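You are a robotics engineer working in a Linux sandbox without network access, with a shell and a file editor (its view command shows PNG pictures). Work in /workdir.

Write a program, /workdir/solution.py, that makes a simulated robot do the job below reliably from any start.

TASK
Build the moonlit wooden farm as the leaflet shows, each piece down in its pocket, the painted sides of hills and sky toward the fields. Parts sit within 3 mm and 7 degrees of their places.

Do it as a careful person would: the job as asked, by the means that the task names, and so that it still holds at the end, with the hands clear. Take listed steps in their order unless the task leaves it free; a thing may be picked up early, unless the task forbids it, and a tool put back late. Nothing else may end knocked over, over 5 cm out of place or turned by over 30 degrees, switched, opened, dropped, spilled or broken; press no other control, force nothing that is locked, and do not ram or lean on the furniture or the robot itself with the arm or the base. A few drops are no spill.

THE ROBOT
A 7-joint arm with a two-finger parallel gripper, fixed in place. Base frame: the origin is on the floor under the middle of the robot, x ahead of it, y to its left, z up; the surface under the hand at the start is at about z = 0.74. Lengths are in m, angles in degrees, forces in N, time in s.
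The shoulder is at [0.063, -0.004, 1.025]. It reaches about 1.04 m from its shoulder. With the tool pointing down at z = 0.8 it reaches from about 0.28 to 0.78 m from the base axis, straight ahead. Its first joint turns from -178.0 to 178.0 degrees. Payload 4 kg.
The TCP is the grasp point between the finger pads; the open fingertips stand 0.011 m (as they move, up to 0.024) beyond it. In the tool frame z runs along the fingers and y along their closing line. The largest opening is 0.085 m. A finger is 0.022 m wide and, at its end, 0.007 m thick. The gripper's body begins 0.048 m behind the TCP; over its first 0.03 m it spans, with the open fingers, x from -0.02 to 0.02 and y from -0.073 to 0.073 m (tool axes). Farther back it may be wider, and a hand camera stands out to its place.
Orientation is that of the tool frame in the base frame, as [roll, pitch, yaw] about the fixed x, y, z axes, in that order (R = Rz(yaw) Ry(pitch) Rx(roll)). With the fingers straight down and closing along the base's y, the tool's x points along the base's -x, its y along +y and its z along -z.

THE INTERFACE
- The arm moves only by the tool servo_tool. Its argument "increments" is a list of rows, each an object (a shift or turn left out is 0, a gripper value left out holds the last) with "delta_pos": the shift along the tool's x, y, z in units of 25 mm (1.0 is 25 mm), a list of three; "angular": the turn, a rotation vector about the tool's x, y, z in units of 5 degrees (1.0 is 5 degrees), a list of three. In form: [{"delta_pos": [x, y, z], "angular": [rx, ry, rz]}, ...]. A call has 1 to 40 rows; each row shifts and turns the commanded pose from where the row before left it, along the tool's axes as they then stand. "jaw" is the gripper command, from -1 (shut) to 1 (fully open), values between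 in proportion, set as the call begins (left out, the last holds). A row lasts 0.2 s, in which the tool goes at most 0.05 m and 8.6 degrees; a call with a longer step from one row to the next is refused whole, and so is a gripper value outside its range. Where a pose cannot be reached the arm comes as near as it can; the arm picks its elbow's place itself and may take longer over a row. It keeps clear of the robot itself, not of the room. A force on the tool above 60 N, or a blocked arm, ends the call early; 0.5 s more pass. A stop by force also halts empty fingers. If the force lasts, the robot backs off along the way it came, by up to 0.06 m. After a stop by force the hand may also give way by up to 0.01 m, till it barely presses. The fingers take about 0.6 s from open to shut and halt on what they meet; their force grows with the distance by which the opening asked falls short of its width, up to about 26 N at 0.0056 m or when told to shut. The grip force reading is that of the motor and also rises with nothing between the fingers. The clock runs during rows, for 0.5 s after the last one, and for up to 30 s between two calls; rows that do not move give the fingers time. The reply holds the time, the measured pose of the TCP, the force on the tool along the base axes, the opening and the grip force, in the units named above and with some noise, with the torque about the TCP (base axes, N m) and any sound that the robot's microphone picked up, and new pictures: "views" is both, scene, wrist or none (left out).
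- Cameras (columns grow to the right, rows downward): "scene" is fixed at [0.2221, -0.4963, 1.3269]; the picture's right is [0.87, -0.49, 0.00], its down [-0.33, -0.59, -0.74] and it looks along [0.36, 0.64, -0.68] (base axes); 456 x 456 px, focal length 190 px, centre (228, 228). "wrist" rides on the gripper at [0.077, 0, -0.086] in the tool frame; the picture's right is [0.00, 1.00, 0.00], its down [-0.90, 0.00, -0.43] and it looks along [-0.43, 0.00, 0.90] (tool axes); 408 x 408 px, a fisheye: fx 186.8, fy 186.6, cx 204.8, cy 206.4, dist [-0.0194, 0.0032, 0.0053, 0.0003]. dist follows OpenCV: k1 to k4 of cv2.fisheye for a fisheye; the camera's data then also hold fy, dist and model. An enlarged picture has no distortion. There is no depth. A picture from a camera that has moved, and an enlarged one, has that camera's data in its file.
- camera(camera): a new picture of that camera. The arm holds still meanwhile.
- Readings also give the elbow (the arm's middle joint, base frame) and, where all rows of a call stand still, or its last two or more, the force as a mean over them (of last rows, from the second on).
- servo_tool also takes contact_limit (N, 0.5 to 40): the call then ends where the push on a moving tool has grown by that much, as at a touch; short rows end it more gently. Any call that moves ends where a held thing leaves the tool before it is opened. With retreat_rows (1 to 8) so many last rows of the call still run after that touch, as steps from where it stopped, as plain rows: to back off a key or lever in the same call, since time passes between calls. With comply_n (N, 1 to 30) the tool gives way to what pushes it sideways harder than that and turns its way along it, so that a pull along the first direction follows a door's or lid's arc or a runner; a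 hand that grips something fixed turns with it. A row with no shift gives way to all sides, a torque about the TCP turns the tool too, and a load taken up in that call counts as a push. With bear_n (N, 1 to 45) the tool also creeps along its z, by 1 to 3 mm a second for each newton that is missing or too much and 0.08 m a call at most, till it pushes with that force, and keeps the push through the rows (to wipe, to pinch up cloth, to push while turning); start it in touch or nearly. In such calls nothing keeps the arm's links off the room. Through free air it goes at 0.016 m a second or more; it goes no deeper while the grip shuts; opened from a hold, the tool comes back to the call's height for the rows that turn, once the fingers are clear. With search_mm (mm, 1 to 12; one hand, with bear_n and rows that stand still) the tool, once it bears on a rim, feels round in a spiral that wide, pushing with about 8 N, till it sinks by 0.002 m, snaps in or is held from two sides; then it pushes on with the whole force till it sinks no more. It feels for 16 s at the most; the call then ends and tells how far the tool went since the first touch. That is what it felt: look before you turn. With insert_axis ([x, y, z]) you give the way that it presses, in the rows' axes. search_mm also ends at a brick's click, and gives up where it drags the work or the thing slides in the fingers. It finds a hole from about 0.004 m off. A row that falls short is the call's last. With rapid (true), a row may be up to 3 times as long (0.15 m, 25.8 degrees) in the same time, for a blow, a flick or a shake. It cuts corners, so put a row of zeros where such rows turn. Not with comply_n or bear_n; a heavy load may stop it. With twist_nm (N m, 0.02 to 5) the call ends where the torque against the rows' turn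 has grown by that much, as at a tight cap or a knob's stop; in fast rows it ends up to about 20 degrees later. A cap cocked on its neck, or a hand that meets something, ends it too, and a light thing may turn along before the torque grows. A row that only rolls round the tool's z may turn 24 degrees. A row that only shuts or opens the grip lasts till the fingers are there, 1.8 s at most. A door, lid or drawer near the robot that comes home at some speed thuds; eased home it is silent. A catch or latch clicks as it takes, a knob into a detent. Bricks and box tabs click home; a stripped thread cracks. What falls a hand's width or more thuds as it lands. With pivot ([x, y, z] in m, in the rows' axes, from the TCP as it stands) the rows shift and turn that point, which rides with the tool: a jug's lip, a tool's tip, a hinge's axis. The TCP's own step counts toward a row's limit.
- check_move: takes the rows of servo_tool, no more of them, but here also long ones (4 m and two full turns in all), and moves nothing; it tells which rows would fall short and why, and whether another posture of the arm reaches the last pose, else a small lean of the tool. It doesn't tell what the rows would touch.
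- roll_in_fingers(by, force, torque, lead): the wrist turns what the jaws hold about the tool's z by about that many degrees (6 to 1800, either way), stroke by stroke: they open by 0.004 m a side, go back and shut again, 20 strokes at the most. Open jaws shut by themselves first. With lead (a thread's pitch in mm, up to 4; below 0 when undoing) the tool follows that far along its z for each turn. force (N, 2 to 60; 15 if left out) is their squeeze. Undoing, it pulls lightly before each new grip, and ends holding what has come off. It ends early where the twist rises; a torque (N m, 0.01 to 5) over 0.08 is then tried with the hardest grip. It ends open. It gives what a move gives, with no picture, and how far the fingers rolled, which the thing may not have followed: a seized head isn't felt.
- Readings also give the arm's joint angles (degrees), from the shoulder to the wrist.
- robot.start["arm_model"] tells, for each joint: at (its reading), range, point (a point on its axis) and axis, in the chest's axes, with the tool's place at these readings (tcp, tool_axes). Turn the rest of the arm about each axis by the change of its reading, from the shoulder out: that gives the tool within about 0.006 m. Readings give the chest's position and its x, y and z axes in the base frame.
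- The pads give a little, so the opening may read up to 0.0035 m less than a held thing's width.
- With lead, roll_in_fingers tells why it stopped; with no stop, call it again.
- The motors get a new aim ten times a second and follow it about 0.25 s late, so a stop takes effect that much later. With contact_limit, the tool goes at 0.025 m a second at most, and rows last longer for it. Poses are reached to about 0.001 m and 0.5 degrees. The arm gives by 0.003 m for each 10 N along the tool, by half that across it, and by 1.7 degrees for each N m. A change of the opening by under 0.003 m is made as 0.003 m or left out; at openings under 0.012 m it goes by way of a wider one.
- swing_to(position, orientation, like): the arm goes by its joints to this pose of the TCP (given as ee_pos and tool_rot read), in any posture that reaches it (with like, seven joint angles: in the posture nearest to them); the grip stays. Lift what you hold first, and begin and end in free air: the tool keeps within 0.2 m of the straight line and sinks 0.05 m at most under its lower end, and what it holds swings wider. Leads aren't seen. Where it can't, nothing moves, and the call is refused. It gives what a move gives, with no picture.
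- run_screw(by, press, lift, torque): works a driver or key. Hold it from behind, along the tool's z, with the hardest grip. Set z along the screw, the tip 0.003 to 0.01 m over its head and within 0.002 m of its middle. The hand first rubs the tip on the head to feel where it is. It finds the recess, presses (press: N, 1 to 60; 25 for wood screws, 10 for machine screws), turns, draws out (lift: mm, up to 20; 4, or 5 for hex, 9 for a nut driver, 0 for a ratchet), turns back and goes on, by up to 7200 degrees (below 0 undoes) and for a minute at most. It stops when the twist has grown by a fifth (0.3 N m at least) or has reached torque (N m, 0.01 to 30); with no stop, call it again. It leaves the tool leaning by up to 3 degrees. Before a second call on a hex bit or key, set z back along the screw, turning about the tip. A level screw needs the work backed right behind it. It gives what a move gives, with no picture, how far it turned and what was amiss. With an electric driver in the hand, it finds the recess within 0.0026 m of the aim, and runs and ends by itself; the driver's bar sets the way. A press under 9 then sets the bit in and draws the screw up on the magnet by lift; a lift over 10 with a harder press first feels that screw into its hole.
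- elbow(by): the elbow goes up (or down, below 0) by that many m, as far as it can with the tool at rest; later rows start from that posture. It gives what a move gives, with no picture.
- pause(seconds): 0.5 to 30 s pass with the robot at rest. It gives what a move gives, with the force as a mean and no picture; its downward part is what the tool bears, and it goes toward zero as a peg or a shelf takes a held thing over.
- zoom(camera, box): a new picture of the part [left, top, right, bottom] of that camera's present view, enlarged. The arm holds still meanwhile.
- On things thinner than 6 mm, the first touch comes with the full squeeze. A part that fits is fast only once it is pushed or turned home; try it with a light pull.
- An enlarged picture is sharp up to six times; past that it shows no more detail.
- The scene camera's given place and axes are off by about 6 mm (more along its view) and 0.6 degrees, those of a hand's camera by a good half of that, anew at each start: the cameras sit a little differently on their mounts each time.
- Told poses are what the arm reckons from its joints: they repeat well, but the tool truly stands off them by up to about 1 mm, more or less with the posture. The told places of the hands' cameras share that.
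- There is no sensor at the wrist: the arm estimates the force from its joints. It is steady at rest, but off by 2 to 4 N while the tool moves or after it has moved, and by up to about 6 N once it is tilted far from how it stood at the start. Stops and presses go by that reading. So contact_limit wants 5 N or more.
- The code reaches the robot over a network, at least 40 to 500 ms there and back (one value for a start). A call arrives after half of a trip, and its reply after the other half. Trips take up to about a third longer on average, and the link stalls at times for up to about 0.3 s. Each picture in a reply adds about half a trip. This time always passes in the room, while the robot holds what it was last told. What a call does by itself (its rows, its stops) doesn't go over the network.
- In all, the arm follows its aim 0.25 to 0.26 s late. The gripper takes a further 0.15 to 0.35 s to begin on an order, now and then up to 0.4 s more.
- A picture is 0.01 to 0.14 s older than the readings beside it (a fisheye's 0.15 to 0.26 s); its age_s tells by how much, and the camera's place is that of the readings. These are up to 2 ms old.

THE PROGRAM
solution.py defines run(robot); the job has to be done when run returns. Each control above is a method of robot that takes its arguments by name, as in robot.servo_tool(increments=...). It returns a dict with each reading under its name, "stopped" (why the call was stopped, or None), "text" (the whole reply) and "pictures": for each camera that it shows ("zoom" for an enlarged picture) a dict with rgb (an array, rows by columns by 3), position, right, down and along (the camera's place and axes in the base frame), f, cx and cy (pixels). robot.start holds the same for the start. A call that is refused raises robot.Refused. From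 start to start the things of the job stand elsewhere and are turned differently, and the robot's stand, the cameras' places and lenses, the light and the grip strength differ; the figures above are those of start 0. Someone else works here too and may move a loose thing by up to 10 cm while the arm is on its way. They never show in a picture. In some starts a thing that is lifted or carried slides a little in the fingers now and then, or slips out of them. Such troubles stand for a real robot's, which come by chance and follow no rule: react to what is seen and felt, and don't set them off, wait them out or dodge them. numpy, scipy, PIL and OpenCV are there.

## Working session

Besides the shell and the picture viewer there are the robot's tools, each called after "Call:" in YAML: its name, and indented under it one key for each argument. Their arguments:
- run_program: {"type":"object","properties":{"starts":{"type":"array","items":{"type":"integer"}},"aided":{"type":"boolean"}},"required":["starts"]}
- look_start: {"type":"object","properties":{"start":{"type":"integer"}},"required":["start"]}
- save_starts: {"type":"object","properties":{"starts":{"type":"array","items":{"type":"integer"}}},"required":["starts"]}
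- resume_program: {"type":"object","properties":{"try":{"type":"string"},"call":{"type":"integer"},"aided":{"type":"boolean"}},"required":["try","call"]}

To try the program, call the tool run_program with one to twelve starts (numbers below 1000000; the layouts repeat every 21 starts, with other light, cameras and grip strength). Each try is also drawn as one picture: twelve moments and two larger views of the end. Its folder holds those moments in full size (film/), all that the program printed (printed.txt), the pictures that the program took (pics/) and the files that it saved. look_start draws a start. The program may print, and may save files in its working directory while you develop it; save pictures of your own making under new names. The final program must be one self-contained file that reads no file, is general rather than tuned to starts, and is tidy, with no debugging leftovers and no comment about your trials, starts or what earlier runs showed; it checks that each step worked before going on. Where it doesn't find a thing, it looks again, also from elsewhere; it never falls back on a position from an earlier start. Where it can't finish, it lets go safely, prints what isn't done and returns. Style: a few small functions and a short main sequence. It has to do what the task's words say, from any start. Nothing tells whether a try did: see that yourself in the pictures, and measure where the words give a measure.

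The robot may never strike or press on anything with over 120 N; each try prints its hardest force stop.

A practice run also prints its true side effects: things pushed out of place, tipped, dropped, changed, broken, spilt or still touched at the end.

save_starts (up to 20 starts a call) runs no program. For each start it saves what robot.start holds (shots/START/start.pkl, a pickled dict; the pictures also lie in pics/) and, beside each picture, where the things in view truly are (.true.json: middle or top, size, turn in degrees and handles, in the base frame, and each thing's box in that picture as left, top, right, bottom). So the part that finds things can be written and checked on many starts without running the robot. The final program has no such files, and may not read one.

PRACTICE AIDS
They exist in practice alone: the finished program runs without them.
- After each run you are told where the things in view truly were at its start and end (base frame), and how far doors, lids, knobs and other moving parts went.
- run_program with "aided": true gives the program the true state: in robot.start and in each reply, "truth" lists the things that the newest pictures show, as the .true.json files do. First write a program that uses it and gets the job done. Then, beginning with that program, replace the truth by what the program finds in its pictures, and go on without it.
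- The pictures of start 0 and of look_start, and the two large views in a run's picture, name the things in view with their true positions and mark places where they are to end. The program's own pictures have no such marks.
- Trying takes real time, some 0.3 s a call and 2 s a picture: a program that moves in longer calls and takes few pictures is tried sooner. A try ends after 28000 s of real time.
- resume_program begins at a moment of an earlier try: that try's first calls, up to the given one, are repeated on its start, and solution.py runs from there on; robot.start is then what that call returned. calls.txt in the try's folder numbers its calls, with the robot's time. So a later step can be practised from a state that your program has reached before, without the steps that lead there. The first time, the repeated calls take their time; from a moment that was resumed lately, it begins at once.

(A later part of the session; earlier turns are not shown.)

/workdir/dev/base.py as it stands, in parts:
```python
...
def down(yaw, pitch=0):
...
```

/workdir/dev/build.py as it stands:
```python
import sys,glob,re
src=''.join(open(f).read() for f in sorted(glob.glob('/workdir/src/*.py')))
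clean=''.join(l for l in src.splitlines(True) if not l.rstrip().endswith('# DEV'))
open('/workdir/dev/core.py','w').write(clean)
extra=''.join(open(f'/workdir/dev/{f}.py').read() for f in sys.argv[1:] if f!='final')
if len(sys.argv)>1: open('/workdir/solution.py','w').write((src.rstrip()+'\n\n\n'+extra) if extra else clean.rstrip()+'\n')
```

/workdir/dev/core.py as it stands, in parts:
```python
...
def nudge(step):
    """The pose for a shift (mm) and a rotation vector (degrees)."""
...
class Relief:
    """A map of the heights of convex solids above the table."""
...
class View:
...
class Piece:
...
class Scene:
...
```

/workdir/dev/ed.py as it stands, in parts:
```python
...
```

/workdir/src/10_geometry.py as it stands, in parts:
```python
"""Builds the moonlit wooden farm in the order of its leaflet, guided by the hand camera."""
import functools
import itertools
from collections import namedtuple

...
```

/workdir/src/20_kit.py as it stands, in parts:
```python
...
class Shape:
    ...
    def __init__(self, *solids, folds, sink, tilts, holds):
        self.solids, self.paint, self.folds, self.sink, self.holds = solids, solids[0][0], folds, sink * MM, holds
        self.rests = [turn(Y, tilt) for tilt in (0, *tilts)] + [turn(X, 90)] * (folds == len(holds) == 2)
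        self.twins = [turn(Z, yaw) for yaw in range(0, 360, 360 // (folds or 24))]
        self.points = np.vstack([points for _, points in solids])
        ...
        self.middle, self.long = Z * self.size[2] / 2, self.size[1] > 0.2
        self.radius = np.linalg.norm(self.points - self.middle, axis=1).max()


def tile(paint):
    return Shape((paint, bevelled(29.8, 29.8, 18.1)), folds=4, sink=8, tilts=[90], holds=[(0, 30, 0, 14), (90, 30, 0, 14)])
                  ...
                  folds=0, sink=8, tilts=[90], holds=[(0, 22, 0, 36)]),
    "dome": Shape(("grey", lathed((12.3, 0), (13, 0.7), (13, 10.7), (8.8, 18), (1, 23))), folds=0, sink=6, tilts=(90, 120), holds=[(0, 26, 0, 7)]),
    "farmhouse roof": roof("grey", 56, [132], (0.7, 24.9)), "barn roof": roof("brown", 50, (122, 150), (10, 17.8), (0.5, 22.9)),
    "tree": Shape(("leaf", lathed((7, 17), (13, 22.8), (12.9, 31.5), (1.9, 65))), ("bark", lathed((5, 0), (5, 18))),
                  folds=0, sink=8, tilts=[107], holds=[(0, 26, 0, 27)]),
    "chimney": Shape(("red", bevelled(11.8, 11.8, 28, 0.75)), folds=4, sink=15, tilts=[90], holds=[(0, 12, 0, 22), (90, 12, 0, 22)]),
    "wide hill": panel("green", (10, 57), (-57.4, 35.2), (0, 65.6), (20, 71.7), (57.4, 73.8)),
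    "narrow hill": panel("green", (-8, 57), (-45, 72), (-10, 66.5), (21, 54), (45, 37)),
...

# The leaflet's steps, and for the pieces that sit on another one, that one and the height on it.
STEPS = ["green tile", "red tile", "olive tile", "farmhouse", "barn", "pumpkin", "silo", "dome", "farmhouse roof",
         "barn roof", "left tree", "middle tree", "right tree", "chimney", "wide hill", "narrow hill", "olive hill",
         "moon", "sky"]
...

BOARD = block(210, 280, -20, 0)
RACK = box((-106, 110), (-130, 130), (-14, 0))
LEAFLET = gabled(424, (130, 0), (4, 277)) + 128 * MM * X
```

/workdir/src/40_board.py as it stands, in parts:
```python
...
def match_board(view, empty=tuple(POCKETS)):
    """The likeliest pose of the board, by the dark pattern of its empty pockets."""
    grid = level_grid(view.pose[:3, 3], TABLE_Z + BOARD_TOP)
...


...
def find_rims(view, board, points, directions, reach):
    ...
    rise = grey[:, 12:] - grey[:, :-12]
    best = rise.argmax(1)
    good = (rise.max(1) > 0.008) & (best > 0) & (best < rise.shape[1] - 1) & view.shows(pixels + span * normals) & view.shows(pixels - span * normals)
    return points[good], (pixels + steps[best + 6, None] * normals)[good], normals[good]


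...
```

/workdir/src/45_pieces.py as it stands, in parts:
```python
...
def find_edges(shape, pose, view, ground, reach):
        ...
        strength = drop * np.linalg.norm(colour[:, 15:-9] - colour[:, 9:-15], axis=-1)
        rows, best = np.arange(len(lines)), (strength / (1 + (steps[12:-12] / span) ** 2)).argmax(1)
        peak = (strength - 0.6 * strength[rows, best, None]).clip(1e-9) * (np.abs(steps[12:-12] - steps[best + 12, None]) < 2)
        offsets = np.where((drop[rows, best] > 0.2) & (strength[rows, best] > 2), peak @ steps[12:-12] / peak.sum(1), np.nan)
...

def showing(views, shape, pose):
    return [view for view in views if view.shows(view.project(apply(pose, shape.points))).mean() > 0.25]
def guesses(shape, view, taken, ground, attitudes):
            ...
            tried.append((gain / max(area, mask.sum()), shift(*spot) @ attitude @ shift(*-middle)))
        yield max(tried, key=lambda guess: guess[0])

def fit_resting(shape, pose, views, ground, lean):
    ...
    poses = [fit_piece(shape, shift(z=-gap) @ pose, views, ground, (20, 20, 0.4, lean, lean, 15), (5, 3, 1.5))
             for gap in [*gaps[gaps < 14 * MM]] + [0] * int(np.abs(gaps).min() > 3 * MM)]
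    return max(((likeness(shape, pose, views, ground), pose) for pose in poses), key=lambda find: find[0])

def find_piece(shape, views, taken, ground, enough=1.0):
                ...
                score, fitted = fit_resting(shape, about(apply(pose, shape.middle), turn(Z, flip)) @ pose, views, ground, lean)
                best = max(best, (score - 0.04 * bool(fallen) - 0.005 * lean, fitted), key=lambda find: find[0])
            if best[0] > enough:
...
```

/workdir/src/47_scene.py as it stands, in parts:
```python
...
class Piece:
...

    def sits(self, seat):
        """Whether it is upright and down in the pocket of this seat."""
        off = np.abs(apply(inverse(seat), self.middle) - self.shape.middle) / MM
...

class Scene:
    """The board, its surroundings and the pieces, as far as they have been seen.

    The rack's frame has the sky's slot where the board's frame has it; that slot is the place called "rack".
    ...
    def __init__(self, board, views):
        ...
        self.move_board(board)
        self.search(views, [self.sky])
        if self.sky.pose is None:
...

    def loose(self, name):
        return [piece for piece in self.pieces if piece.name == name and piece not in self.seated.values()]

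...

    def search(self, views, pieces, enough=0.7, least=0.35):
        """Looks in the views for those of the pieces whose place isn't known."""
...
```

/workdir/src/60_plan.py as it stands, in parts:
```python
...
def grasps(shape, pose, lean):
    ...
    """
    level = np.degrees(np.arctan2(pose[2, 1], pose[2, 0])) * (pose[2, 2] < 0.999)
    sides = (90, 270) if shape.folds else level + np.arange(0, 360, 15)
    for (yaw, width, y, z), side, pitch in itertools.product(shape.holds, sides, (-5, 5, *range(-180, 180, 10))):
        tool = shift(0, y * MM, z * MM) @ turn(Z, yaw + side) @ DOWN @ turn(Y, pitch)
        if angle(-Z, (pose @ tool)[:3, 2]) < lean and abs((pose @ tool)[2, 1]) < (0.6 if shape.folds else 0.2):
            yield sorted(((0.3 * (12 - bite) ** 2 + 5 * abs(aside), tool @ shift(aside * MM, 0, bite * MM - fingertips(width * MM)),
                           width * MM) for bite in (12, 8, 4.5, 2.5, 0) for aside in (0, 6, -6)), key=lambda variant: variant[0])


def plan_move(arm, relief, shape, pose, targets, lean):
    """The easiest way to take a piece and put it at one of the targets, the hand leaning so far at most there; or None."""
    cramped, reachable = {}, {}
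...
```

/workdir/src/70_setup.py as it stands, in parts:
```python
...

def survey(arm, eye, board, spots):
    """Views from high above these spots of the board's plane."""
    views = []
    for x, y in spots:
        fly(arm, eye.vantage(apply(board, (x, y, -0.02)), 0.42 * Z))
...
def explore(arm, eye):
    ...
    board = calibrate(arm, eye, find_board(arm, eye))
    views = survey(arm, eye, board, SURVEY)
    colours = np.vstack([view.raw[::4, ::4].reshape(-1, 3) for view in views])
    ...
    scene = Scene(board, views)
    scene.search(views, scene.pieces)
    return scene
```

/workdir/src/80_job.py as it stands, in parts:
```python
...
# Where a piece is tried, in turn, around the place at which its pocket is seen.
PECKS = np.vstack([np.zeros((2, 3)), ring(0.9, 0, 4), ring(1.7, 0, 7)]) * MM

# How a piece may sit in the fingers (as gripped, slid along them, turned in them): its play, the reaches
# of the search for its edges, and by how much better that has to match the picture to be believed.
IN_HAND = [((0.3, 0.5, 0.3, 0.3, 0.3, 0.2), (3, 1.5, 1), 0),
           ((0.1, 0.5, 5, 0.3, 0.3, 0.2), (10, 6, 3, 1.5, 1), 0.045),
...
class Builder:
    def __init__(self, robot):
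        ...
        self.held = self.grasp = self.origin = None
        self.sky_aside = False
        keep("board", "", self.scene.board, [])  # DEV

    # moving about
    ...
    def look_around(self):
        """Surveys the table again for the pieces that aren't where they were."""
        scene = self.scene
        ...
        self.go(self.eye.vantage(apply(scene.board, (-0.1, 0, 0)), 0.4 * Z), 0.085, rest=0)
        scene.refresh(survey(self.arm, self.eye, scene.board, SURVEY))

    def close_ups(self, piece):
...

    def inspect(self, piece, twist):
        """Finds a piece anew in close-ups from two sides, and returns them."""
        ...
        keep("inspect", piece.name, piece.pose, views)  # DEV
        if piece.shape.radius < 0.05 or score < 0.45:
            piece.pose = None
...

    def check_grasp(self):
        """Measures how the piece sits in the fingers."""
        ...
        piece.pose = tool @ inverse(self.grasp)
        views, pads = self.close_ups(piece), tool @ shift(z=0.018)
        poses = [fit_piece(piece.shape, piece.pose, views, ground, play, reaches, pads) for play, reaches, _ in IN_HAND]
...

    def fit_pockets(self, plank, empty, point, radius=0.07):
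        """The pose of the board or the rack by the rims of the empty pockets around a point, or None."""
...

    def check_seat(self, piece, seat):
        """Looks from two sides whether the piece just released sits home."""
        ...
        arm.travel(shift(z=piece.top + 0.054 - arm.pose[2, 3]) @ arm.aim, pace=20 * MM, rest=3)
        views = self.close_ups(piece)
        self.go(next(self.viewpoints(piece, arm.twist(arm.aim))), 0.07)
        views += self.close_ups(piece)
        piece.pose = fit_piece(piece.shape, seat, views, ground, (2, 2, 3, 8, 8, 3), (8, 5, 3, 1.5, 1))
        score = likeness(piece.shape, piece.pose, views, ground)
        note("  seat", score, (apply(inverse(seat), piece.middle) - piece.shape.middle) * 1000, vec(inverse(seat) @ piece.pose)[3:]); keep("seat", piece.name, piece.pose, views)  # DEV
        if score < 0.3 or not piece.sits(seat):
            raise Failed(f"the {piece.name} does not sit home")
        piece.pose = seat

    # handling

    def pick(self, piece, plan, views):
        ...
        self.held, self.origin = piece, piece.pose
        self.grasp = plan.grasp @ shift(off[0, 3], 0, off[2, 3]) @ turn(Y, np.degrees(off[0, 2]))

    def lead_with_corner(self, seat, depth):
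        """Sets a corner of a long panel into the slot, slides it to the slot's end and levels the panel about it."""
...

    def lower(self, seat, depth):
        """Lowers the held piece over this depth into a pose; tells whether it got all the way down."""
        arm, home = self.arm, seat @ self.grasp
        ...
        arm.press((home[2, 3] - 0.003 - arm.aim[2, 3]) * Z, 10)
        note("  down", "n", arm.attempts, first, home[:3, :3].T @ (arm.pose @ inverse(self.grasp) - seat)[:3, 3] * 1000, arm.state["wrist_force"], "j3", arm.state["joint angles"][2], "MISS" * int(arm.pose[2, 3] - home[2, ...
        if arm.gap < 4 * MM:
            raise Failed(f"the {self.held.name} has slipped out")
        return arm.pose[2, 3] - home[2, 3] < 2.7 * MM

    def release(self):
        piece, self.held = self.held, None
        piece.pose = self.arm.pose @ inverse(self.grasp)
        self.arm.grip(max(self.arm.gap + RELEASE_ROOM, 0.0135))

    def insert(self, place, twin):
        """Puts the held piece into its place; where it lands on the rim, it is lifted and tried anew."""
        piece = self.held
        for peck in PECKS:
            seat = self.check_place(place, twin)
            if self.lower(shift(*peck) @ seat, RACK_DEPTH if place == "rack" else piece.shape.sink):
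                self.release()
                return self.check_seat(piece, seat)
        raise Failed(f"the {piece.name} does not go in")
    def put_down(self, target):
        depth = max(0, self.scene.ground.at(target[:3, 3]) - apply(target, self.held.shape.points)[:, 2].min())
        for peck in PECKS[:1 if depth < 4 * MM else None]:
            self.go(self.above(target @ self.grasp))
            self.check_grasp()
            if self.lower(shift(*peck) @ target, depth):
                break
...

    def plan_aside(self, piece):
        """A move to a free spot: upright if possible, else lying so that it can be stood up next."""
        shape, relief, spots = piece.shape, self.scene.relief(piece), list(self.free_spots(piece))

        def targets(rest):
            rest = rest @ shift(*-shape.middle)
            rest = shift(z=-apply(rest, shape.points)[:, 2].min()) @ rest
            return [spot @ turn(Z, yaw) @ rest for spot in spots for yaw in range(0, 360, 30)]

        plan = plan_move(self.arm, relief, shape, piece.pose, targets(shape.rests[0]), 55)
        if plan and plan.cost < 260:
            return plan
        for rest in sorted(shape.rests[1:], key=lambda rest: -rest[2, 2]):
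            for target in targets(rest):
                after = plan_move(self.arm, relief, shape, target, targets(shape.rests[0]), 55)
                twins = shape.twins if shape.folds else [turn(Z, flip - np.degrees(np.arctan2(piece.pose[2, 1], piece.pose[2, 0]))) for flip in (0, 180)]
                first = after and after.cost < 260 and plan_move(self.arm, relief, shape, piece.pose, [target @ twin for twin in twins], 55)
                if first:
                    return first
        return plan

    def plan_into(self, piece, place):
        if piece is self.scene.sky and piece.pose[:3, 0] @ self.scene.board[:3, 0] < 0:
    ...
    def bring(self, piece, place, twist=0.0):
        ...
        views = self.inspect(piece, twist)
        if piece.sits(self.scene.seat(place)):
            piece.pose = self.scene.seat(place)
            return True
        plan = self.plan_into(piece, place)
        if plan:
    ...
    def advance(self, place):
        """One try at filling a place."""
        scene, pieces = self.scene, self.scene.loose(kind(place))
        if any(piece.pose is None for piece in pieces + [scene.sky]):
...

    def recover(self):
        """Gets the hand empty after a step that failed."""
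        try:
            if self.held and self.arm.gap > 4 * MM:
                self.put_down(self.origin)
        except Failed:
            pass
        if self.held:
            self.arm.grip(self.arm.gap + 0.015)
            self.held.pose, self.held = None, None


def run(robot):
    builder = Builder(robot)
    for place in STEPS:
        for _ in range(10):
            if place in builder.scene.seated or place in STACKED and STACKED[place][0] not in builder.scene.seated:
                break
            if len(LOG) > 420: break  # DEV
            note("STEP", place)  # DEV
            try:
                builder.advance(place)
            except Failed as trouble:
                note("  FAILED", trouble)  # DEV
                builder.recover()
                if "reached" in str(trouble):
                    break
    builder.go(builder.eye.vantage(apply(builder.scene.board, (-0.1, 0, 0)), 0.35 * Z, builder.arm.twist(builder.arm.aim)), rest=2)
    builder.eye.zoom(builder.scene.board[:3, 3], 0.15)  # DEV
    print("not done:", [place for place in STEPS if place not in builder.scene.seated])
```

```bash
cd /workdir/dev && grep -h -B3 "left the tool" ../runs/014_start13/out.txt | cut -c1-110 | head -9; cat > /tmp/e.py <<'EOF'
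import sys; sys.path.insert(0,'/workdir/dev')
from ed import *
K='20_kit.py'
between(K,'    "dome": Shape','    "farmhouse roof"','''    "dome": Shape(("grey", lathed((12.6, 0), (13, 0.4), (12.9, 10.2), (9, 17), (0.3, 22.4))),
                  folds=0, sink=6, tilts=(90, 120, 150), holds=[(0, 26, 0, 7)]),
''')
sub(K,'(13, 22.8), (12.9, 31.5), (1.9, 65))','(12.8, 22.8), (13, 32), (2.2, 65.7))')
sub(K,'tilts=[107]','tilts=[108]')
between(K,'    "wide hill": panel','}\n\n# The leaf','''    "wide hill": panel("green", (10, 57), (-57.4, 36.4), (-5, 64.3), (20, 72.4), (57.4, 74.2)),
    "narrow hill": panel("green", (-8, 57), (-45, 72), (-18, 68.8), (10, 59.8), (45, 37.6)),
    "olive hill": panel("olive", (35, 83), (-119.8, 95.8), (-55, 82.6), (-15, 82.6), (45, 93.4), (80, 92.2), (119.8, 79)),
    "moon": Shape(("white", lathed((19.7, -3.8), (19.7, 3.8))[:, ::-1] + 116.5 * MM * Z), ("navy", block(7.8, 11.7, 0, 98)),
                  folds=2, sink=8, tilts=[90], holds=[(0, 8, 0, 116), (90, 40, 0, 116)]),
    "sky": panel("navy", (0, 127), (-119.8, 129), (-80, 137.2), (-35, 141.4), (35, 141.4), (80, 137.2), (119.8, 129)),
''')
sub(K,'[turn(X, 90)] * (folds == len(holds) == 2)\n','[turn(X, 90)] * (folds == 2 and len(tilts) + sink < 9 or len(tilts) == folds == 2)\n')
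sub(K,'''        self.rests = [turn(Y, tilt) for tilt in (0, *tilts)] + [turn(X, 90)] * (folds == 2 and len(tilts) + sink < 9 or len(tilts) == folds == 2)
''','')
sub(K,'''axis=1).max()
''','''axis=1).max()
        self.small = bool(self.radius < 0.05)
        self.rests = [turn(Y, tilt) for tilt in (0, *tilts)] + [turn(X, 90)] * (folds == 2 and self.small)
''')
J='80_job.py'
sub(J,'piece.shape.radius < 0.05','piece.shape.small',0)
P='45_pieces.py'
sub(P,'+ [0] * int(np.abs(gaps).min() > 3 * MM)]','+ [0] * int(gaps[-1] > 5 * MM or lean > 1 and np.abs(gaps).min() > 3 * MM)]')
sub(P,'''def showing(views''','''def likeliest(shape, pose, views, ground, cases, pivot=None):
    """The score and the pose that each case leads to: a play, the reaches, and how unlikely the case is."""
    poses = [fit_piece(shape, pose, views, ground, play, reaches, pivot) for play, reaches, _ in cases]
    return [(likeness(shape, pose, views, ground) - doubt, pose) for pose, (_, _, doubt) in zip(poses, cases)]


def best(finds):
    return max(finds, key=lambda find: find[0])


def showing(views''')
sub(P,'likeliest','fit_cases')
sub(P,'rows, best = np','rows, top = np');sub(P,'rows, best','rows, top',0);sub(P,'steps[best + 12','steps[top + 12')
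sub('40_board.py','best = rise.argmax(1)','top = rise.argmax(1)');sub('40_board.py','(best > 0) & (best < rise','(top > 0) & (top < rise');sub('40_board.py','steps[best + 6','steps[top + 6')
sub(P,'def best(','def likeliest(')
sub(P,'yield max(tried, key=lambda guess: guess[0])','yield likeliest(tried)')
sub(P,'return max(((likeness(shape, pose, views, ground), pose) for pose in poses), key=lambda find: find[0])','return likeliest((likeness(shape, pose, views, ground), pose) for pose in poses)')
sub(P,'best = max(best, (score - 0.04 * bool(fallen) - 0.005 * lean, fitted), key=lambda find: find[0])','best = likeliest([best, (score - 0.04 * bool(fallen) - 0.005 * lean, fitted)])')
between(J,'# How a piece may sit in the fingers','IN_HAND =','''# How a piece may sit in the fingers: as gripped, slid along them, turned in them; and in its pocket: home, or not.
IN_POCKET = [((0.4, 0.4, 0.4, 0.3, 0.3, 1), (3, 1.5, 1), 0), ((2, 2, 3, 8, 8, 3), (14, 8, 5, 3, 1.5, 1), 0.06)]
''')
between(J,'        views, pads = self.close_ups','    def fit_pockets','''        views = self.close_ups(piece)
        finds = fit_cases(piece.shape, piece.pose, views, ground, IN_HAND, tool @ shift(z=0.018))
        before = piece.pose  # DEV
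        _, piece.pose = likeliest(finds[:1] + [find for find in finds if find[1][2, 3] < piece.pose[2, 3] + 1.5 * MM])
        note("  inhand", *[f[0] for f in finds], ["", "SLID", "FREE"][[f[1] is piece.pose for f in finds].index(True)], "foot", tool[:3, :3].T @ (piece.pose - before)[:3, 3] * 1000, "rot", vec(inverse(tool) @ piece.pose @ inverse(before) @ tool)[3:], "gap", self.arm.gap * 1000); keep("held0", piece.name, before, views); keep("held", piece.name, piece.pose, views)  # DEV
        self.grasp = inverse(piece.pose) @ tool

''')
between(J,'    def inspect(self','    def check_grasp','''    def look_at(self, piece, twist, sides):
        """Close-ups of a piece from so many sides."""
        self.turn_hand(twist)
        views = []
        for tool in itertools.islice(self.viewpoints(piece, twist), sides):
            self.go(tool, 0.07)
            views += self.close_ups(piece)
        return views

    def inspect(self, piece, twist):
        """Finds a piece anew in close-ups, and returns them."""
        before, views = piece.pose, self.look_at(piece, twist, 3 if piece.shape.small else 2)
        score, piece.pose = fit_resting(piece.shape, piece.pose, views, self.scene.ground, 0.01)
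        keep("inspect", piece.name, piece.pose, views)  # DEV
        if piece.shape.small or score < 0.6:
            self.scene.search(views, piece, 0.85, before)
        if piece.pose is None:
            raise Failed(f"the {piece.name} is not where it was")
        note("  inspect", score, piece.score, vec(inverse(self.scene.board) @ piece.pose)[:3], "tilt", round(angle(Z, piece.pose[:3, 2])), "moved", np.linalg.norm(apply(before, piece.shape.middle) - piece.middle) * 1000)  # DEV
        return views

''')
between(J,'    def check_seat','    # handling','''    def check_seat(self, piece, seat, views=()):
        """Looks from several sides whether a piece sits home."""
        piece.pose = seat
        for sides in (1 if views else 2, 3):
            views = [*views, *self.look_at(piece, self.arm.twist(self.arm.aim), sides)]
            finds = fit_cases(piece.shape, seat, views, self.scene.relief(piece), IN_POCKET, seat)
            score, pose = likeliest(finds)
            note("  seat", finds[0][0], finds[1][0], (apply(inverse(seat) @ finds[1][1], piece.shape.middle) - piece.shape.middle) * 1000, vec(inverse(seat) @ finds[1][1])[3:]); keep("seat", piece.name, pose, views)  # DEV
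            off = (apply(inverse(seat) @ pose, piece.shape.middle) - piece.shape.middle) / MM
            if score > 0.3 and (np.abs(off) < (3.5, 3.5, 2.3)).all() and angle(pose[:3, 2], seat[:3, 2]) < 6:
                return
        piece.pose = pose
        raise Failed(f"the {piece.name} does not sit home")

''')
sub(J,'''        if piece.sits(self.scene.seat(place)):
            piece.pose = self.scene.seat(place)
            return True
''','')
sub(J,'''            if self.lower(shift(*peck) @ seat, RACK_DEPTH if place == "rack" else piece.shape.sink):
                self.release()
                return self.check_seat(piece, seat)''','''            if self.lower(shift(*peck) @ seat, RACK_DEPTH if place == "rack" else piece.shape.sink, tries):
                self.release()
                return self.check_seat(piece, seat, self.close_ups(piece))''')
sub(J,'for peck in PECKS:','for tries, peck in enumerate(PECKS):')
sub(J,'for peck in PECKS[:1 if depth < 4 * MM else None]:','for tries, peck in enumerate(PECKS[:1 if depth < 4 * MM else None]):')
sub(J,'@ target, depth):','@ target, depth, tries):')
sub(J,'def lower(self, seat, depth):','def lower(self, seat, depth, tries):')
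sub(J,'tells whether it got all the way down."""','tells whether it got far enough down to be let go."""')
sub(J,'''        note("  down", "n"''','''        enough = max(2.7 * MM, depth - 3 * MM if tries else 0)
        note("  down", "n"''')
sub(J,'home[2, 3] > 2.7 * MM))','home[2, 3] > enough))');sub(J,'home[2, 3] < 2.7 * MM','home[2, 3] < enough')
sub(J,'ring(1.7, 0, 7)','ring(1.7, 0, 5)')
between(J,'    def release(self','    def insert','''    def release(self):
        """Opens the fingers as wide as there is room for, and draws them up clear of the piece."""
        arm, piece, relief = self.arm, self.held, self.scene.relief(self.held)
        piece.pose, self.held = arm.pose @ inverse(self.grasp), None
        gaps = np.clip(arm.gap + np.array([RELEASE_ROOM, 0.011, 0.024]), 0.0135, 0.085)
        arm.grip(max(gap for gap in gaps if gap == gaps[0] or self.headroom(relief, arm.pose, gap) > -MM))
        arm.travel(shift(z=max(0.02, piece.top + 0.054 - arm.pose[2, 3])) @ arm.aim, pace=10 * MM, rest=3)

''')
sub(J,'''        self.grasp = plan.grasp @ shift(off[0, 3], 0, off[2, 3]) @ turn(Y, np.degrees(off[0, 2]))
''','''        self.grasp = plan.grasp @ shift(off[0, 3], 0, off[2, 3]) @ turn(Y, np.degrees(off[0, 2]))
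        arm.travel(shift(z=0.02) @ arm.aim, pace=6 * MM)
''')
between(J,'    def plan_aside','    def plan_into','''    def plan_aside(self, piece):
        """A move to a free spot: upright if possible, else lying so that it can be stood up next."""
        shape, relief, spots = piece.shape, self.scene.relief(piece), list(self.free_spots(piece))

        def targets(rest):
            rest = rest @ shift(*-shape.middle)
            rest = shift(z=-apply(rest, shape.points)[:, 2].min()) @ rest
            return [spot @ turn(Z, yaw) @ rest for spot in spots for yaw in range(0, 360, 30)]

        def move(pose, targets):
            twins = shape.twins if shape.folds else shape.twins[:1]
            return plan_move(self.arm, relief, shape, pose, [target @ twin for target in targets for twin in twins], 55)

        def stand_up(pose):
            plans = (move(pose, targets(turn(Y, tilt))) for tilt in shape.self_righting)
            return next((plan for plan in plans if plan and plan.cost < 260), None)

        detours = (move(piece.pose, [target]) for rest in sorted(shape.rests[1:], key=lambda rest: -rest[2, 2])
                   for target in targets(rest) if stand_up(target))
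        return stand_up(piece.pose) or next(filter(None, detours), None) or move(piece.pose, targets(shape.rests[0]))

''')
sub(K,'''        self.small = bool''','''        self.self_righting = (0, 20, 35) if self.size[2] < self.size[0] else [0]
        self.small = bool''')
between(J,'    def recover(self',None,'''    def recover(self):
        """Gets the hand empty after a step that failed: sets a small piece down on the mat, any other where it was."""
        piece, arm = self.held, self.arm
        if piece and arm.gap > 4 * MM:
            targets = [self.origin]
            if piece.shape.small and (arm.pose @ inverse(self.grasp))[2, 2] > 0.99:
                targets += [frame((arm.pose @ inverse(self.grasp))[:3, :3], spot[:3, 3]) for spot in self.free_spots(piece)]
            with contextlib.suppress(Failed):
                self.put_down(max(targets[::-1], key=lambda target: arm.posture(target @ self.grasp) is not None))
        if self.held:
            arm.grip(arm.gap + 0.015)
            piece.pose, self.held = None, None

    def fill(self, place):
        """Tries to fill a place until it is filled, or the same thing keeps going wrong."""
        troubles = Counter()
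        for _ in range(12):
            if place in self.scene.seated or place in STACKED and STACKED[place][0] not in self.scene.seated:
                return
            if len(LOG) > 480: return  # DEV
            note("STEP", place)  # DEV
            try:
                self.advance(place)
            except Failed as trouble:
                note("  FAILED", trouble)  # DEV
                self.recover()
                troubles[str(trouble)] += 1
                if troubles[str(trouble)] > 3:
                    return

    def review(self, place):
        """Looks whether a piece still sits home, and counts its place as empty if not."""
        scene = self.scene
        try:
            if place in scene.seated:
                self.check_seat(scene.seated[place], scene.seated[place].pose)
        except Failed:
            note("  FAILED review", place)  # DEV
            del scene.seated[place]


def run(robot):
    builder = Builder(robot)
    for place in STEPS:
        builder.fill(place)
    for place in TOP_HEAVY:
        builder.review(place)
        builder.fill(place)
    builder.go(builder.eye.vantage(apply(builder.scene.board, (-0.1, 0, 0)), 0.35 * Z, builder.arm.twist(builder.arm.aim)), rest=2)
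    builder.eye.zoom(builder.scene.board[:3, 3], 0.15)  # DEV
    print("not done:", [place for place in STEPS if place not in builder.scene.seated])
''')
sub(K,'''
BOARD = block''','''TOP_HEAVY = ["olive hill", "moon"]

BOARD = block''')
sub('10_geometry.py','import functools','import contextlib\nimport functools')
sub('10_geometry.py','import namedtuple','import Counter, namedtuple')
sub('60_plan.py','''    level = np.degrees(np.arctan2(pose[2, 1], pose[2, 0])) * (pose[2, 2] < 0.999)
    sides = (90, 270) if shape.folds else level + np.arange(0, 360, 15)
''','''    sides = (90, 270) if shape.folds else range(0, 360, 15)
''')
sub('60_plan.py','''(0.6 if shape.folds else 0.2):
            yield sorted(((0.3 * (12 - bite) ** 2 + 5 * abs(aside), tool @ shift(aside * MM, 0, bite * MM - fingertips(width * MM)),
                           width * MM) for bite in (12, 8, 4.5, 2.5, 0) for aside in (0, 6, -6)), key=lambda variant: variant[0])
''','''(0.6 if shape.folds else 0.2):
            edgewise = 0 if shape.small else 2 * yaw
            variants = [(edgewise + 0.3 * (12 - bite) ** 2 + 5 * abs(aside),
                         tool @ shift(aside * MM, 0, bite * MM - fingertips(width * MM)), width * MM)
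                        for bite in (12, 8, 4.5, 2.5, 0) for aside in (0, 6, -6)]
            yield sorted(variants, key=lambda variant: variant[0])
''')
S='47_scene.py'
between(S,'\n    def sits(self','\n\nclass Scene','''
    def resolve(self, upward):
        """Picks one of the poses that look alike: a round piece's y axis level, a plain block's top end that way."""
        if self.shape.folds == 0 and self.pose[2, 2] < 0.999:
            self.pose = self.pose @ turn(Z, np.degrees(np.arctan2(-self.pose[2, 1], -self.pose[2, 0])))
        if self.name == "chimney" and self.pose[:3, 2] @ (2 * Z + unit(upward)) < 0:
            self.pose = self.pose @ about(self.shape.middle, turn(X, 180))
''')
between(S,'    def search(self',None,'''    def search(self, views, piece, enough=0.7, before=None, least=0.35):
        """Looks for a piece in the views; one that lies is taken to have fallen outward, unless it was seen before."""
        known = [self.leaflet] + [solid for other in self.pieces if other is not piece for solid in other.solids()]
        taken = [cv2.dilate(view.silhouette(known), np.ones((5, 5))) + 1 - view.silhouette([self.table]) for view in views]
        finds = [find_piece(piece.shape, views, taken, self.ground, enough)]
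        if before is not None:
            score, pose = fit_resting(piece.shape, before, views, self.ground, 10)
            finds.append((score - 0.1, pose))
        score, pose = likeliest(finds)
        piece.pose = pose if score > least else None
        if score > least:
            piece.resolve(piece.middle - self.board[:3, 3] if before is None else before[:3, 2])
        piece.score = score; keep('find', piece.name, pose, views)  # DEV
        if score < 0.55: note('  find', piece.name, score, None if pose is None else (vec(inverse(self.board) @ pose)[:3], round(angle(Z, pose[:3, 2]))))  # DEV

    def search_lost(self, views):
        for piece in self.pieces:
            if piece.pose is None:
                self.search(views, piece)

    def search_moved(self, views):
        """Looks for the loose pieces that no longer show where they were."""
        for piece in self.loose():
            before = piece.pose
            if before is not None and likeness(piece.shape, before, showing(views, piece.shape, before), self.ground) < 0.25:
                self.search(views, piece, least=0.5)
                piece.pose = before if piece.pose is None else piece.pose
                note("  gone", piece.name, apart(before, piece.pose)[0] * 1000)  # DEV


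''')
sub(S,'''    def loose(self, name):
        return [piece for piece in self.pieces if piece.name == name and piece not in self.seated.values()]''','''    def loose(self):
        return [piece for piece in self.pieces if piece not in self.seated.values()]''')
sub(S,'self.search(views, [self.sky])','self.search(views, self.sky)')
sub('70_setup.py','scene.search(views, scene.pieces)','scene.search_lost(views)')
sub(J,'scene, pieces = self.scene, self.scene.loose(kind(place))','scene, pieces = self.scene, [piece for piece in self.scene.loose() if piece.name == kind(place)]')
sub(J,'''        scene.refresh(survey(self.arm, self.eye, scene.board, SURVEY))
''','''        views = survey(self.arm, self.eye, scene.board @ next(self.standpoints))
        scene.search_lost(views)
        scene.search_moved(views)
''')
sub(J,'''        self.sky_aside = False
''','''        self.sky_aside = False
        self.standpoints = itertools.cycle([shift(0.03, 0.08), shift(-0.06, -0.08), shift()])
''')
sub(J,'"""Surveys the table again for','"""Surveys the table again, from elsewhere, for')
sub('70_setup.py','def survey(arm, eye, board, spots):','def survey(arm, eye, board):');sub('70_setup.py','above these spots of the board\'s plane','above the table around the board');sub('70_setup.py','in spots:','in SURVEY:');sub('70_setup.py','survey(arm, eye, board, SURVEY)','survey(arm, eye, board)')
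EOF
python3 /tmp/e.py && python3 build.py hook && cat t12.py
```

```text
 2703 v295   down [ 0.2 -1.1  9.8] [-0.3, 0.5, 1.9]
 2720 v295   SEARCH [0.6 0.1 9.2] [-2.1, 1.5, 8.5] []
 2720 v295   FAILED the barn roof does not go in
 2725 v295   STOP stopped in row 14: the held thing left the tool; the commanded pose is now the measured one 
--
 5008 v533   plan direct 13.68 [-0.  -8.  73.5] pitch 0.00 tilt 0.01
 5011 v534   hover 0.87 [ 0.   0.1 -0.3 -0.  -0.   0. ]
 5016 v534   grip 8.90 9.00 [ 0.4  0.3 -0.4 -0.3 -0.4  0.1]
 5018 v534   STOP stopped in row 6: the held thing left the tool; the commanded pose is now the measured one [
from util import *
import os
for s in list(map(int,sys.argv[1:])) or S13:
    if os.path.exists(f'/tmp/sc{s}.pkl'): sc=pickle.load(open(f'/tmp/sc{s}.pkl','rb'))
    else:
        V,B,M=load13(s);views=V[10:18]
        for v in V: v.hidden=v.silhouette([apply(v.tool,c) for c in finger_links(v.gap)])
        sc=Scene(B,views);sc.search(views,sc.pieces);pickle.dump(sc,open(f'/tmp/sc{s}.pkl','wb'))
    arm=fake_arm(s);t=time.time();out=[]
    for pl in STEPS:
        p=[p for p in sc.pieces if p.name==kind(pl) and p not in sc.seated.values()][0];p.shape=SHAPES[p.name]
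        if not p.shape.folds: p.pose=p.pose@turn(Z,np.degrees(np.arctan2(p.pose[2,1],p.pose[2,0])))
        if pl=='sky' and p.pose[:3,0]@sc.board[:3,0]<0: p.pose=p.pose@turn(Z,180)
        seat=sc.seat(pl);P=plan_move(arm,sc.relief(p),p.shape,p.pose,[seat@w for w in p.shape.twins],30)
        if P is None: out.append(f'**{pl} NONE tilt {angle(Z,p.pose[:3,2]):.0f} at {vec(inverse(sc.board)@p.pose)[:2].round()} r {np.linalg.norm((p.middle-arm.hinges[0])[:2]):.3f}**')
        if P is None:
            Q=plan_move(arm,sc.relief(p),p.shape,p.pose,[shift(*apply(sc.board,(0,-.2,.1)))@turn(Z,a)@frame(p.pose[:3,:3]) for a in range(0,360,30)],70)
            out[-1]+=' stuck' if Q is None else f' move c{Q.cost:.0f} lean {(inverse(sc.board)@p.pose@Q.grasp)[:2,2]*-1}'
        elif P.cost>100: out.append(f'{pl} c{P.cost:.0f} w{P.width*1000:.0f} pitch{angle(-Z,P.grasp[:3,2]):.0f} tip{apply(P.grasp,Z*fingertips(P.width))[2]*1000:.0f} tw{arm.coordinates(p.pose@P.grasp)[6]:.0f}>{arm.coordinates(P.target@P.grasp)[6]:.0f}')
        p.pose=seat;sc.seated[pl]=p
    print(s,'%.0fs'%(time.time()-t),' | '.join(out))
```

```bash
cd /workdir/dev && cat >> util.py <<'EOF'
def offline(r,s):
    """a Builder with the scene that run r found at start s, without a robot"""
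    V,d=RUN(r,s);B=[k[2] for k in d['keep'] if k[0]=='board'][0];idx=d['keep'][0][3]
    sc=Scene(B,V[idx]);F=[k for k in itertools.takewhile(lambda k:k[0]!='board',d['keep'])][1:]
    for p,k in zip(sc.pieces,F):
        p.pose=[k[2] for k in F if k[1]==p.name][sum(q.name==p.name and q.pose is not None for q in sc.pieces)];p.resolve(p.middle-B[:3,3])
    b=Builder.__new__(Builder);b.arm=fake_arm(s%21);b.eye=Eye(b.arm);b.scene=sc;b.held=None;b.sky_aside=False
    return b
EOF
cat > t23.py <<'EOF'
from util import *
b=offline('018',int(sys.argv[1]));sc=b.scene
if sys.argv[1]=='7':
    V,d=RUN('018',7);p=[p for p in sc.pieces if p.name=='barn roof'][0];sc.search(V[[84,85,86]],p,.85,p.pose);print('roof',angle(Z,p.pose[:3,2]),likeness(p.shape,p.pose,V[[84,85,86]],sc.ground),cmp_truth(7,'barn roof',p.pose))
for name in sys.argv[2:]:
    p=[p for p in sc.pieces if p.name==name][0];p0=p.pose;sh=p.shape
    for k,rest in enumerate(sh.rests+[turn(Y,180)]*('tile' in name)):
        if k:
            r=turn(Z,70)@rest@shift(*-sh.middle);p.pose=next(b.free_spots(p))@shift(z=-apply(r,sh.points)[:,2].min())@r
        o=[round(angle(Z,p.pose[:3,2]))];t=time.time()
        for n in range(4):
            if angle(Z,p.pose[:3,2])<40: break
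            P=b.plan_aside(p)
            if not P: o.append('STUCK');break
            o.append('->%d(c%d pick%d put%d)'%(angle(Z,P.target[:3,2]),P.cost,angle(-Z,(p.pose@P.grasp)[:3,2]),angle(-Z,(P.target@P.grasp)[:3,2])));p.pose=P.target@nudge(np.random.randn(6)*.3)
        print(name,*o,'%.0fs'%(time.time()-t))
    p.pose=p0
EOF
OMP_NUM_THREADS=1 timeout 550 python3 t23.py 7 chimney dome silo tree pumpkin "red tile" barn "barn roof" "farmhouse roof"
```

```text
roof 21.558688036768036 0.9200703774965665 err [-0.6 -0.9 -0.8] tilt 20
chimney 90 ->0(c186 pick39 put50) 0s
chimney 90 ->0(c183 pick40 put49) 0s
dome 0 0s
dome 90 ->0(c183 pick39 put50) 0s
dome 120 ->19(c171 pick49 put49) 0s
dome 150 ->90(c74 pick40 put19) ->19(c143 pick19 put49) 2s
silo 0 0s
silo 90 ->0(c136 pick39 put50) 0s
tree 0 0s
tree 108 ->0(c163 pick57 put50) 0s
pumpkin 0 0s
pumpkin 80 ->0(c103 pick29 put50) 0s
red tile 10 0s
red tile 90 ->0(c123 pick50 put39) 0s
red tile 180 ->90(c184 pick40 put49) ->19(c100 pick20 put49) 1s
barn 0 0s
barn 90 ->0(c126 pick40 put49) 0s
barn 180 ->90(c123 pick60 put29) ->0(c125 pick40 put49) 1s
barn 90 ->0(c99 pick50 put39) 0s
barn roof 22 0s
barn roof 122 ->19(c155 pick51 put49) 0s
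barn roof 150 ->122(c30 pick19 put8) ->34(c198 pick31 put55) 12s
barn roof 90 ->0(c186 pick40 put49) 0s
farmhouse roof 0 0s
farmhouse roof 132 ->34(c149 pick42 put55) 0s
farmhouse roof 90 ->0(c195 pick40 put49) 0s
```

```bash
cd /workdir/dev && python3 - <<'EOF'
from ed import *
sub('20_kit.py','tilts=(90, 120, 150)','tilts=(120, 90, 150)')
sub('80_job.py','''for rest in sorted(shape.rests[1:], key=lambda rest: -rest[2, 2])
                   for target''','''for rest in shape.rests[1:] for target''')
EOF
python3 build.py hook; cat > t24.py <<'EOF'
from util import *
S=pickle.load(open('/tmp/seats.pkl','rb'));V,d=RUN('018',2);B=[k[2] for k in d['keep'] if k[0]=='board'][0]
sc=types.SimpleNamespace(seated={})
for pl in STEPS:
    for s,pose,B,idx in S[kind(pl)]:
        if s!=2: continue
        sc.board=B;seat=Scene.seat(sc,pl);sh=SHAPES[kind(pl)]
        if apart(seat,pose)[0]>.015: continue
        g=Relief([apply(B,BOARD)]+[x for q,p in sc.seated.items() if q!=pl for x in p.solids()]);o=[]
        cock=about(sh.size[1]/2*Y,turn(X,np.degrees(np.arctan(sh.sink/sh.size[1]))))
        for T in (seat,seat@cock):
            f=fit_cases(sh,T,V[idx],g,IN_POCKET,T);o+=['%.2f %.2f'%(f[0][0],f[1][0]),((apply(inverse(T)@f[1][1],sh.middle)-sh.middle)*1000).round(1),round(angle(T[:3,2],f[1][1][:3,2]))]
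        print(pl,*o)
        p=sc.seated[pl]=Piece(kind(pl));p.pose=seat
EOF
OMP_NUM_THREADS=1 python3 t24.py
```

```text
green tile 0.93 0.87 [ 0.3 -0.3  0.4] 1 0.62 0.87 [0.4 2.7 4. ] 16
red tile 0.92 0.86 [ 0.3 -0.   0.4] 0 0.57 0.86 [0.3 3.  3.9] 15
olive tile 0.95 0.89 [ 0.5 -0.2  0.3] 1 0.60 0.89 [0.5 2.7 3.9] 14
farmhouse 0.88 0.82 [ 0.2  0.5 -0.2] 1 0.40 0.82 [0.2 4.4 3.4] 10
barn 0.92 0.87 [ 0.4  0.4 -0. ] 1 0.41 0.87 [0.4 4.4 3.5] 11
pumpkin 0.93 0.87 [ 0.2 -0.1 -0. ] 1 0.44 0.86 [0.2 5.5 3. ] 14
silo 0.89 0.83 [0.  0.2 0.3] 0 0.11 0.17 [ -1.    2.2 -11.1] 5
dome 0.93 0.87 [-0.   0.3  0. ] 1 0.76 0.87 [-0.   3.1  2.6] 14
farmhouse roof 0.93 0.86 [1.1 0.2 0.5] 1 0.80 0.86 [1.1 1.4 2.9] 5
barn roof 0.93 0.87 [0.1 0.7 0.5] 1 0.82 0.87 [0.1 2.  2.8] 6
left tree 0.88 0.83 [-0.1  0.1  0.5] 0 0.08 0.83 [-0.1 10.4  2.8] 17
middle tree 0.86 0.80 [ 0.1 -0.1  0.6] 1 0.07 0.80 [ 0.1 10.4  3. ] 17
right tree 0.89 0.84 [ 0.1 -0.3  0.2] 1 0.02 0.81 [ 0.2 10.1  2.7] 16
chimney 0.88 0.84 [ 1.3  1.1 -0. ] 0 0.05 0.39 [-0.2 11.3 -4. ] 49
wide hill 0.92 0.87 [-0.6 -0.3 -0.6] 0 0.75 0.87 [-0.6  2.4  3.3] 4
narrow hill 0.90 0.84 [-0.4  0.3  0.5] 1 0.64 0.84 [-0.4  3.8  4.3] 5
olive hill 0.89 0.84 [ 0.7  0.4 -0. ] 1 0.77 0.84 [0.7 2.1 3.9] 3
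moon 0.02 0.78 [ 7.9  0.1 -0.3] 7 0.01 0.78 [ 7.9 14.   2.1] 14
moon 0.84 0.81 [-0.  -3.1 -0. ] 3 0.34 0.81 [-0.  10.9  3.1] 9
sky 0.86 0.80 [-0.5  0.4 -0.7] 0 0.85 0.80 [-0.5  2.8  3.3] 2
```

```bash
cd /workdir/dev && python3 - <<'EOF'
from ed import *
sub('80_job.py','(14, 8, 5, 3, 1.5, 1), 0.06)','(14, 8, 5, 3, 1.5, 1), 0)')
sub('80_job.py','(3.5, 3.5, 2.3)','(4, 4.5, 2.4)')
EOF
python3 build.py hook
```

```text
(no output)
```

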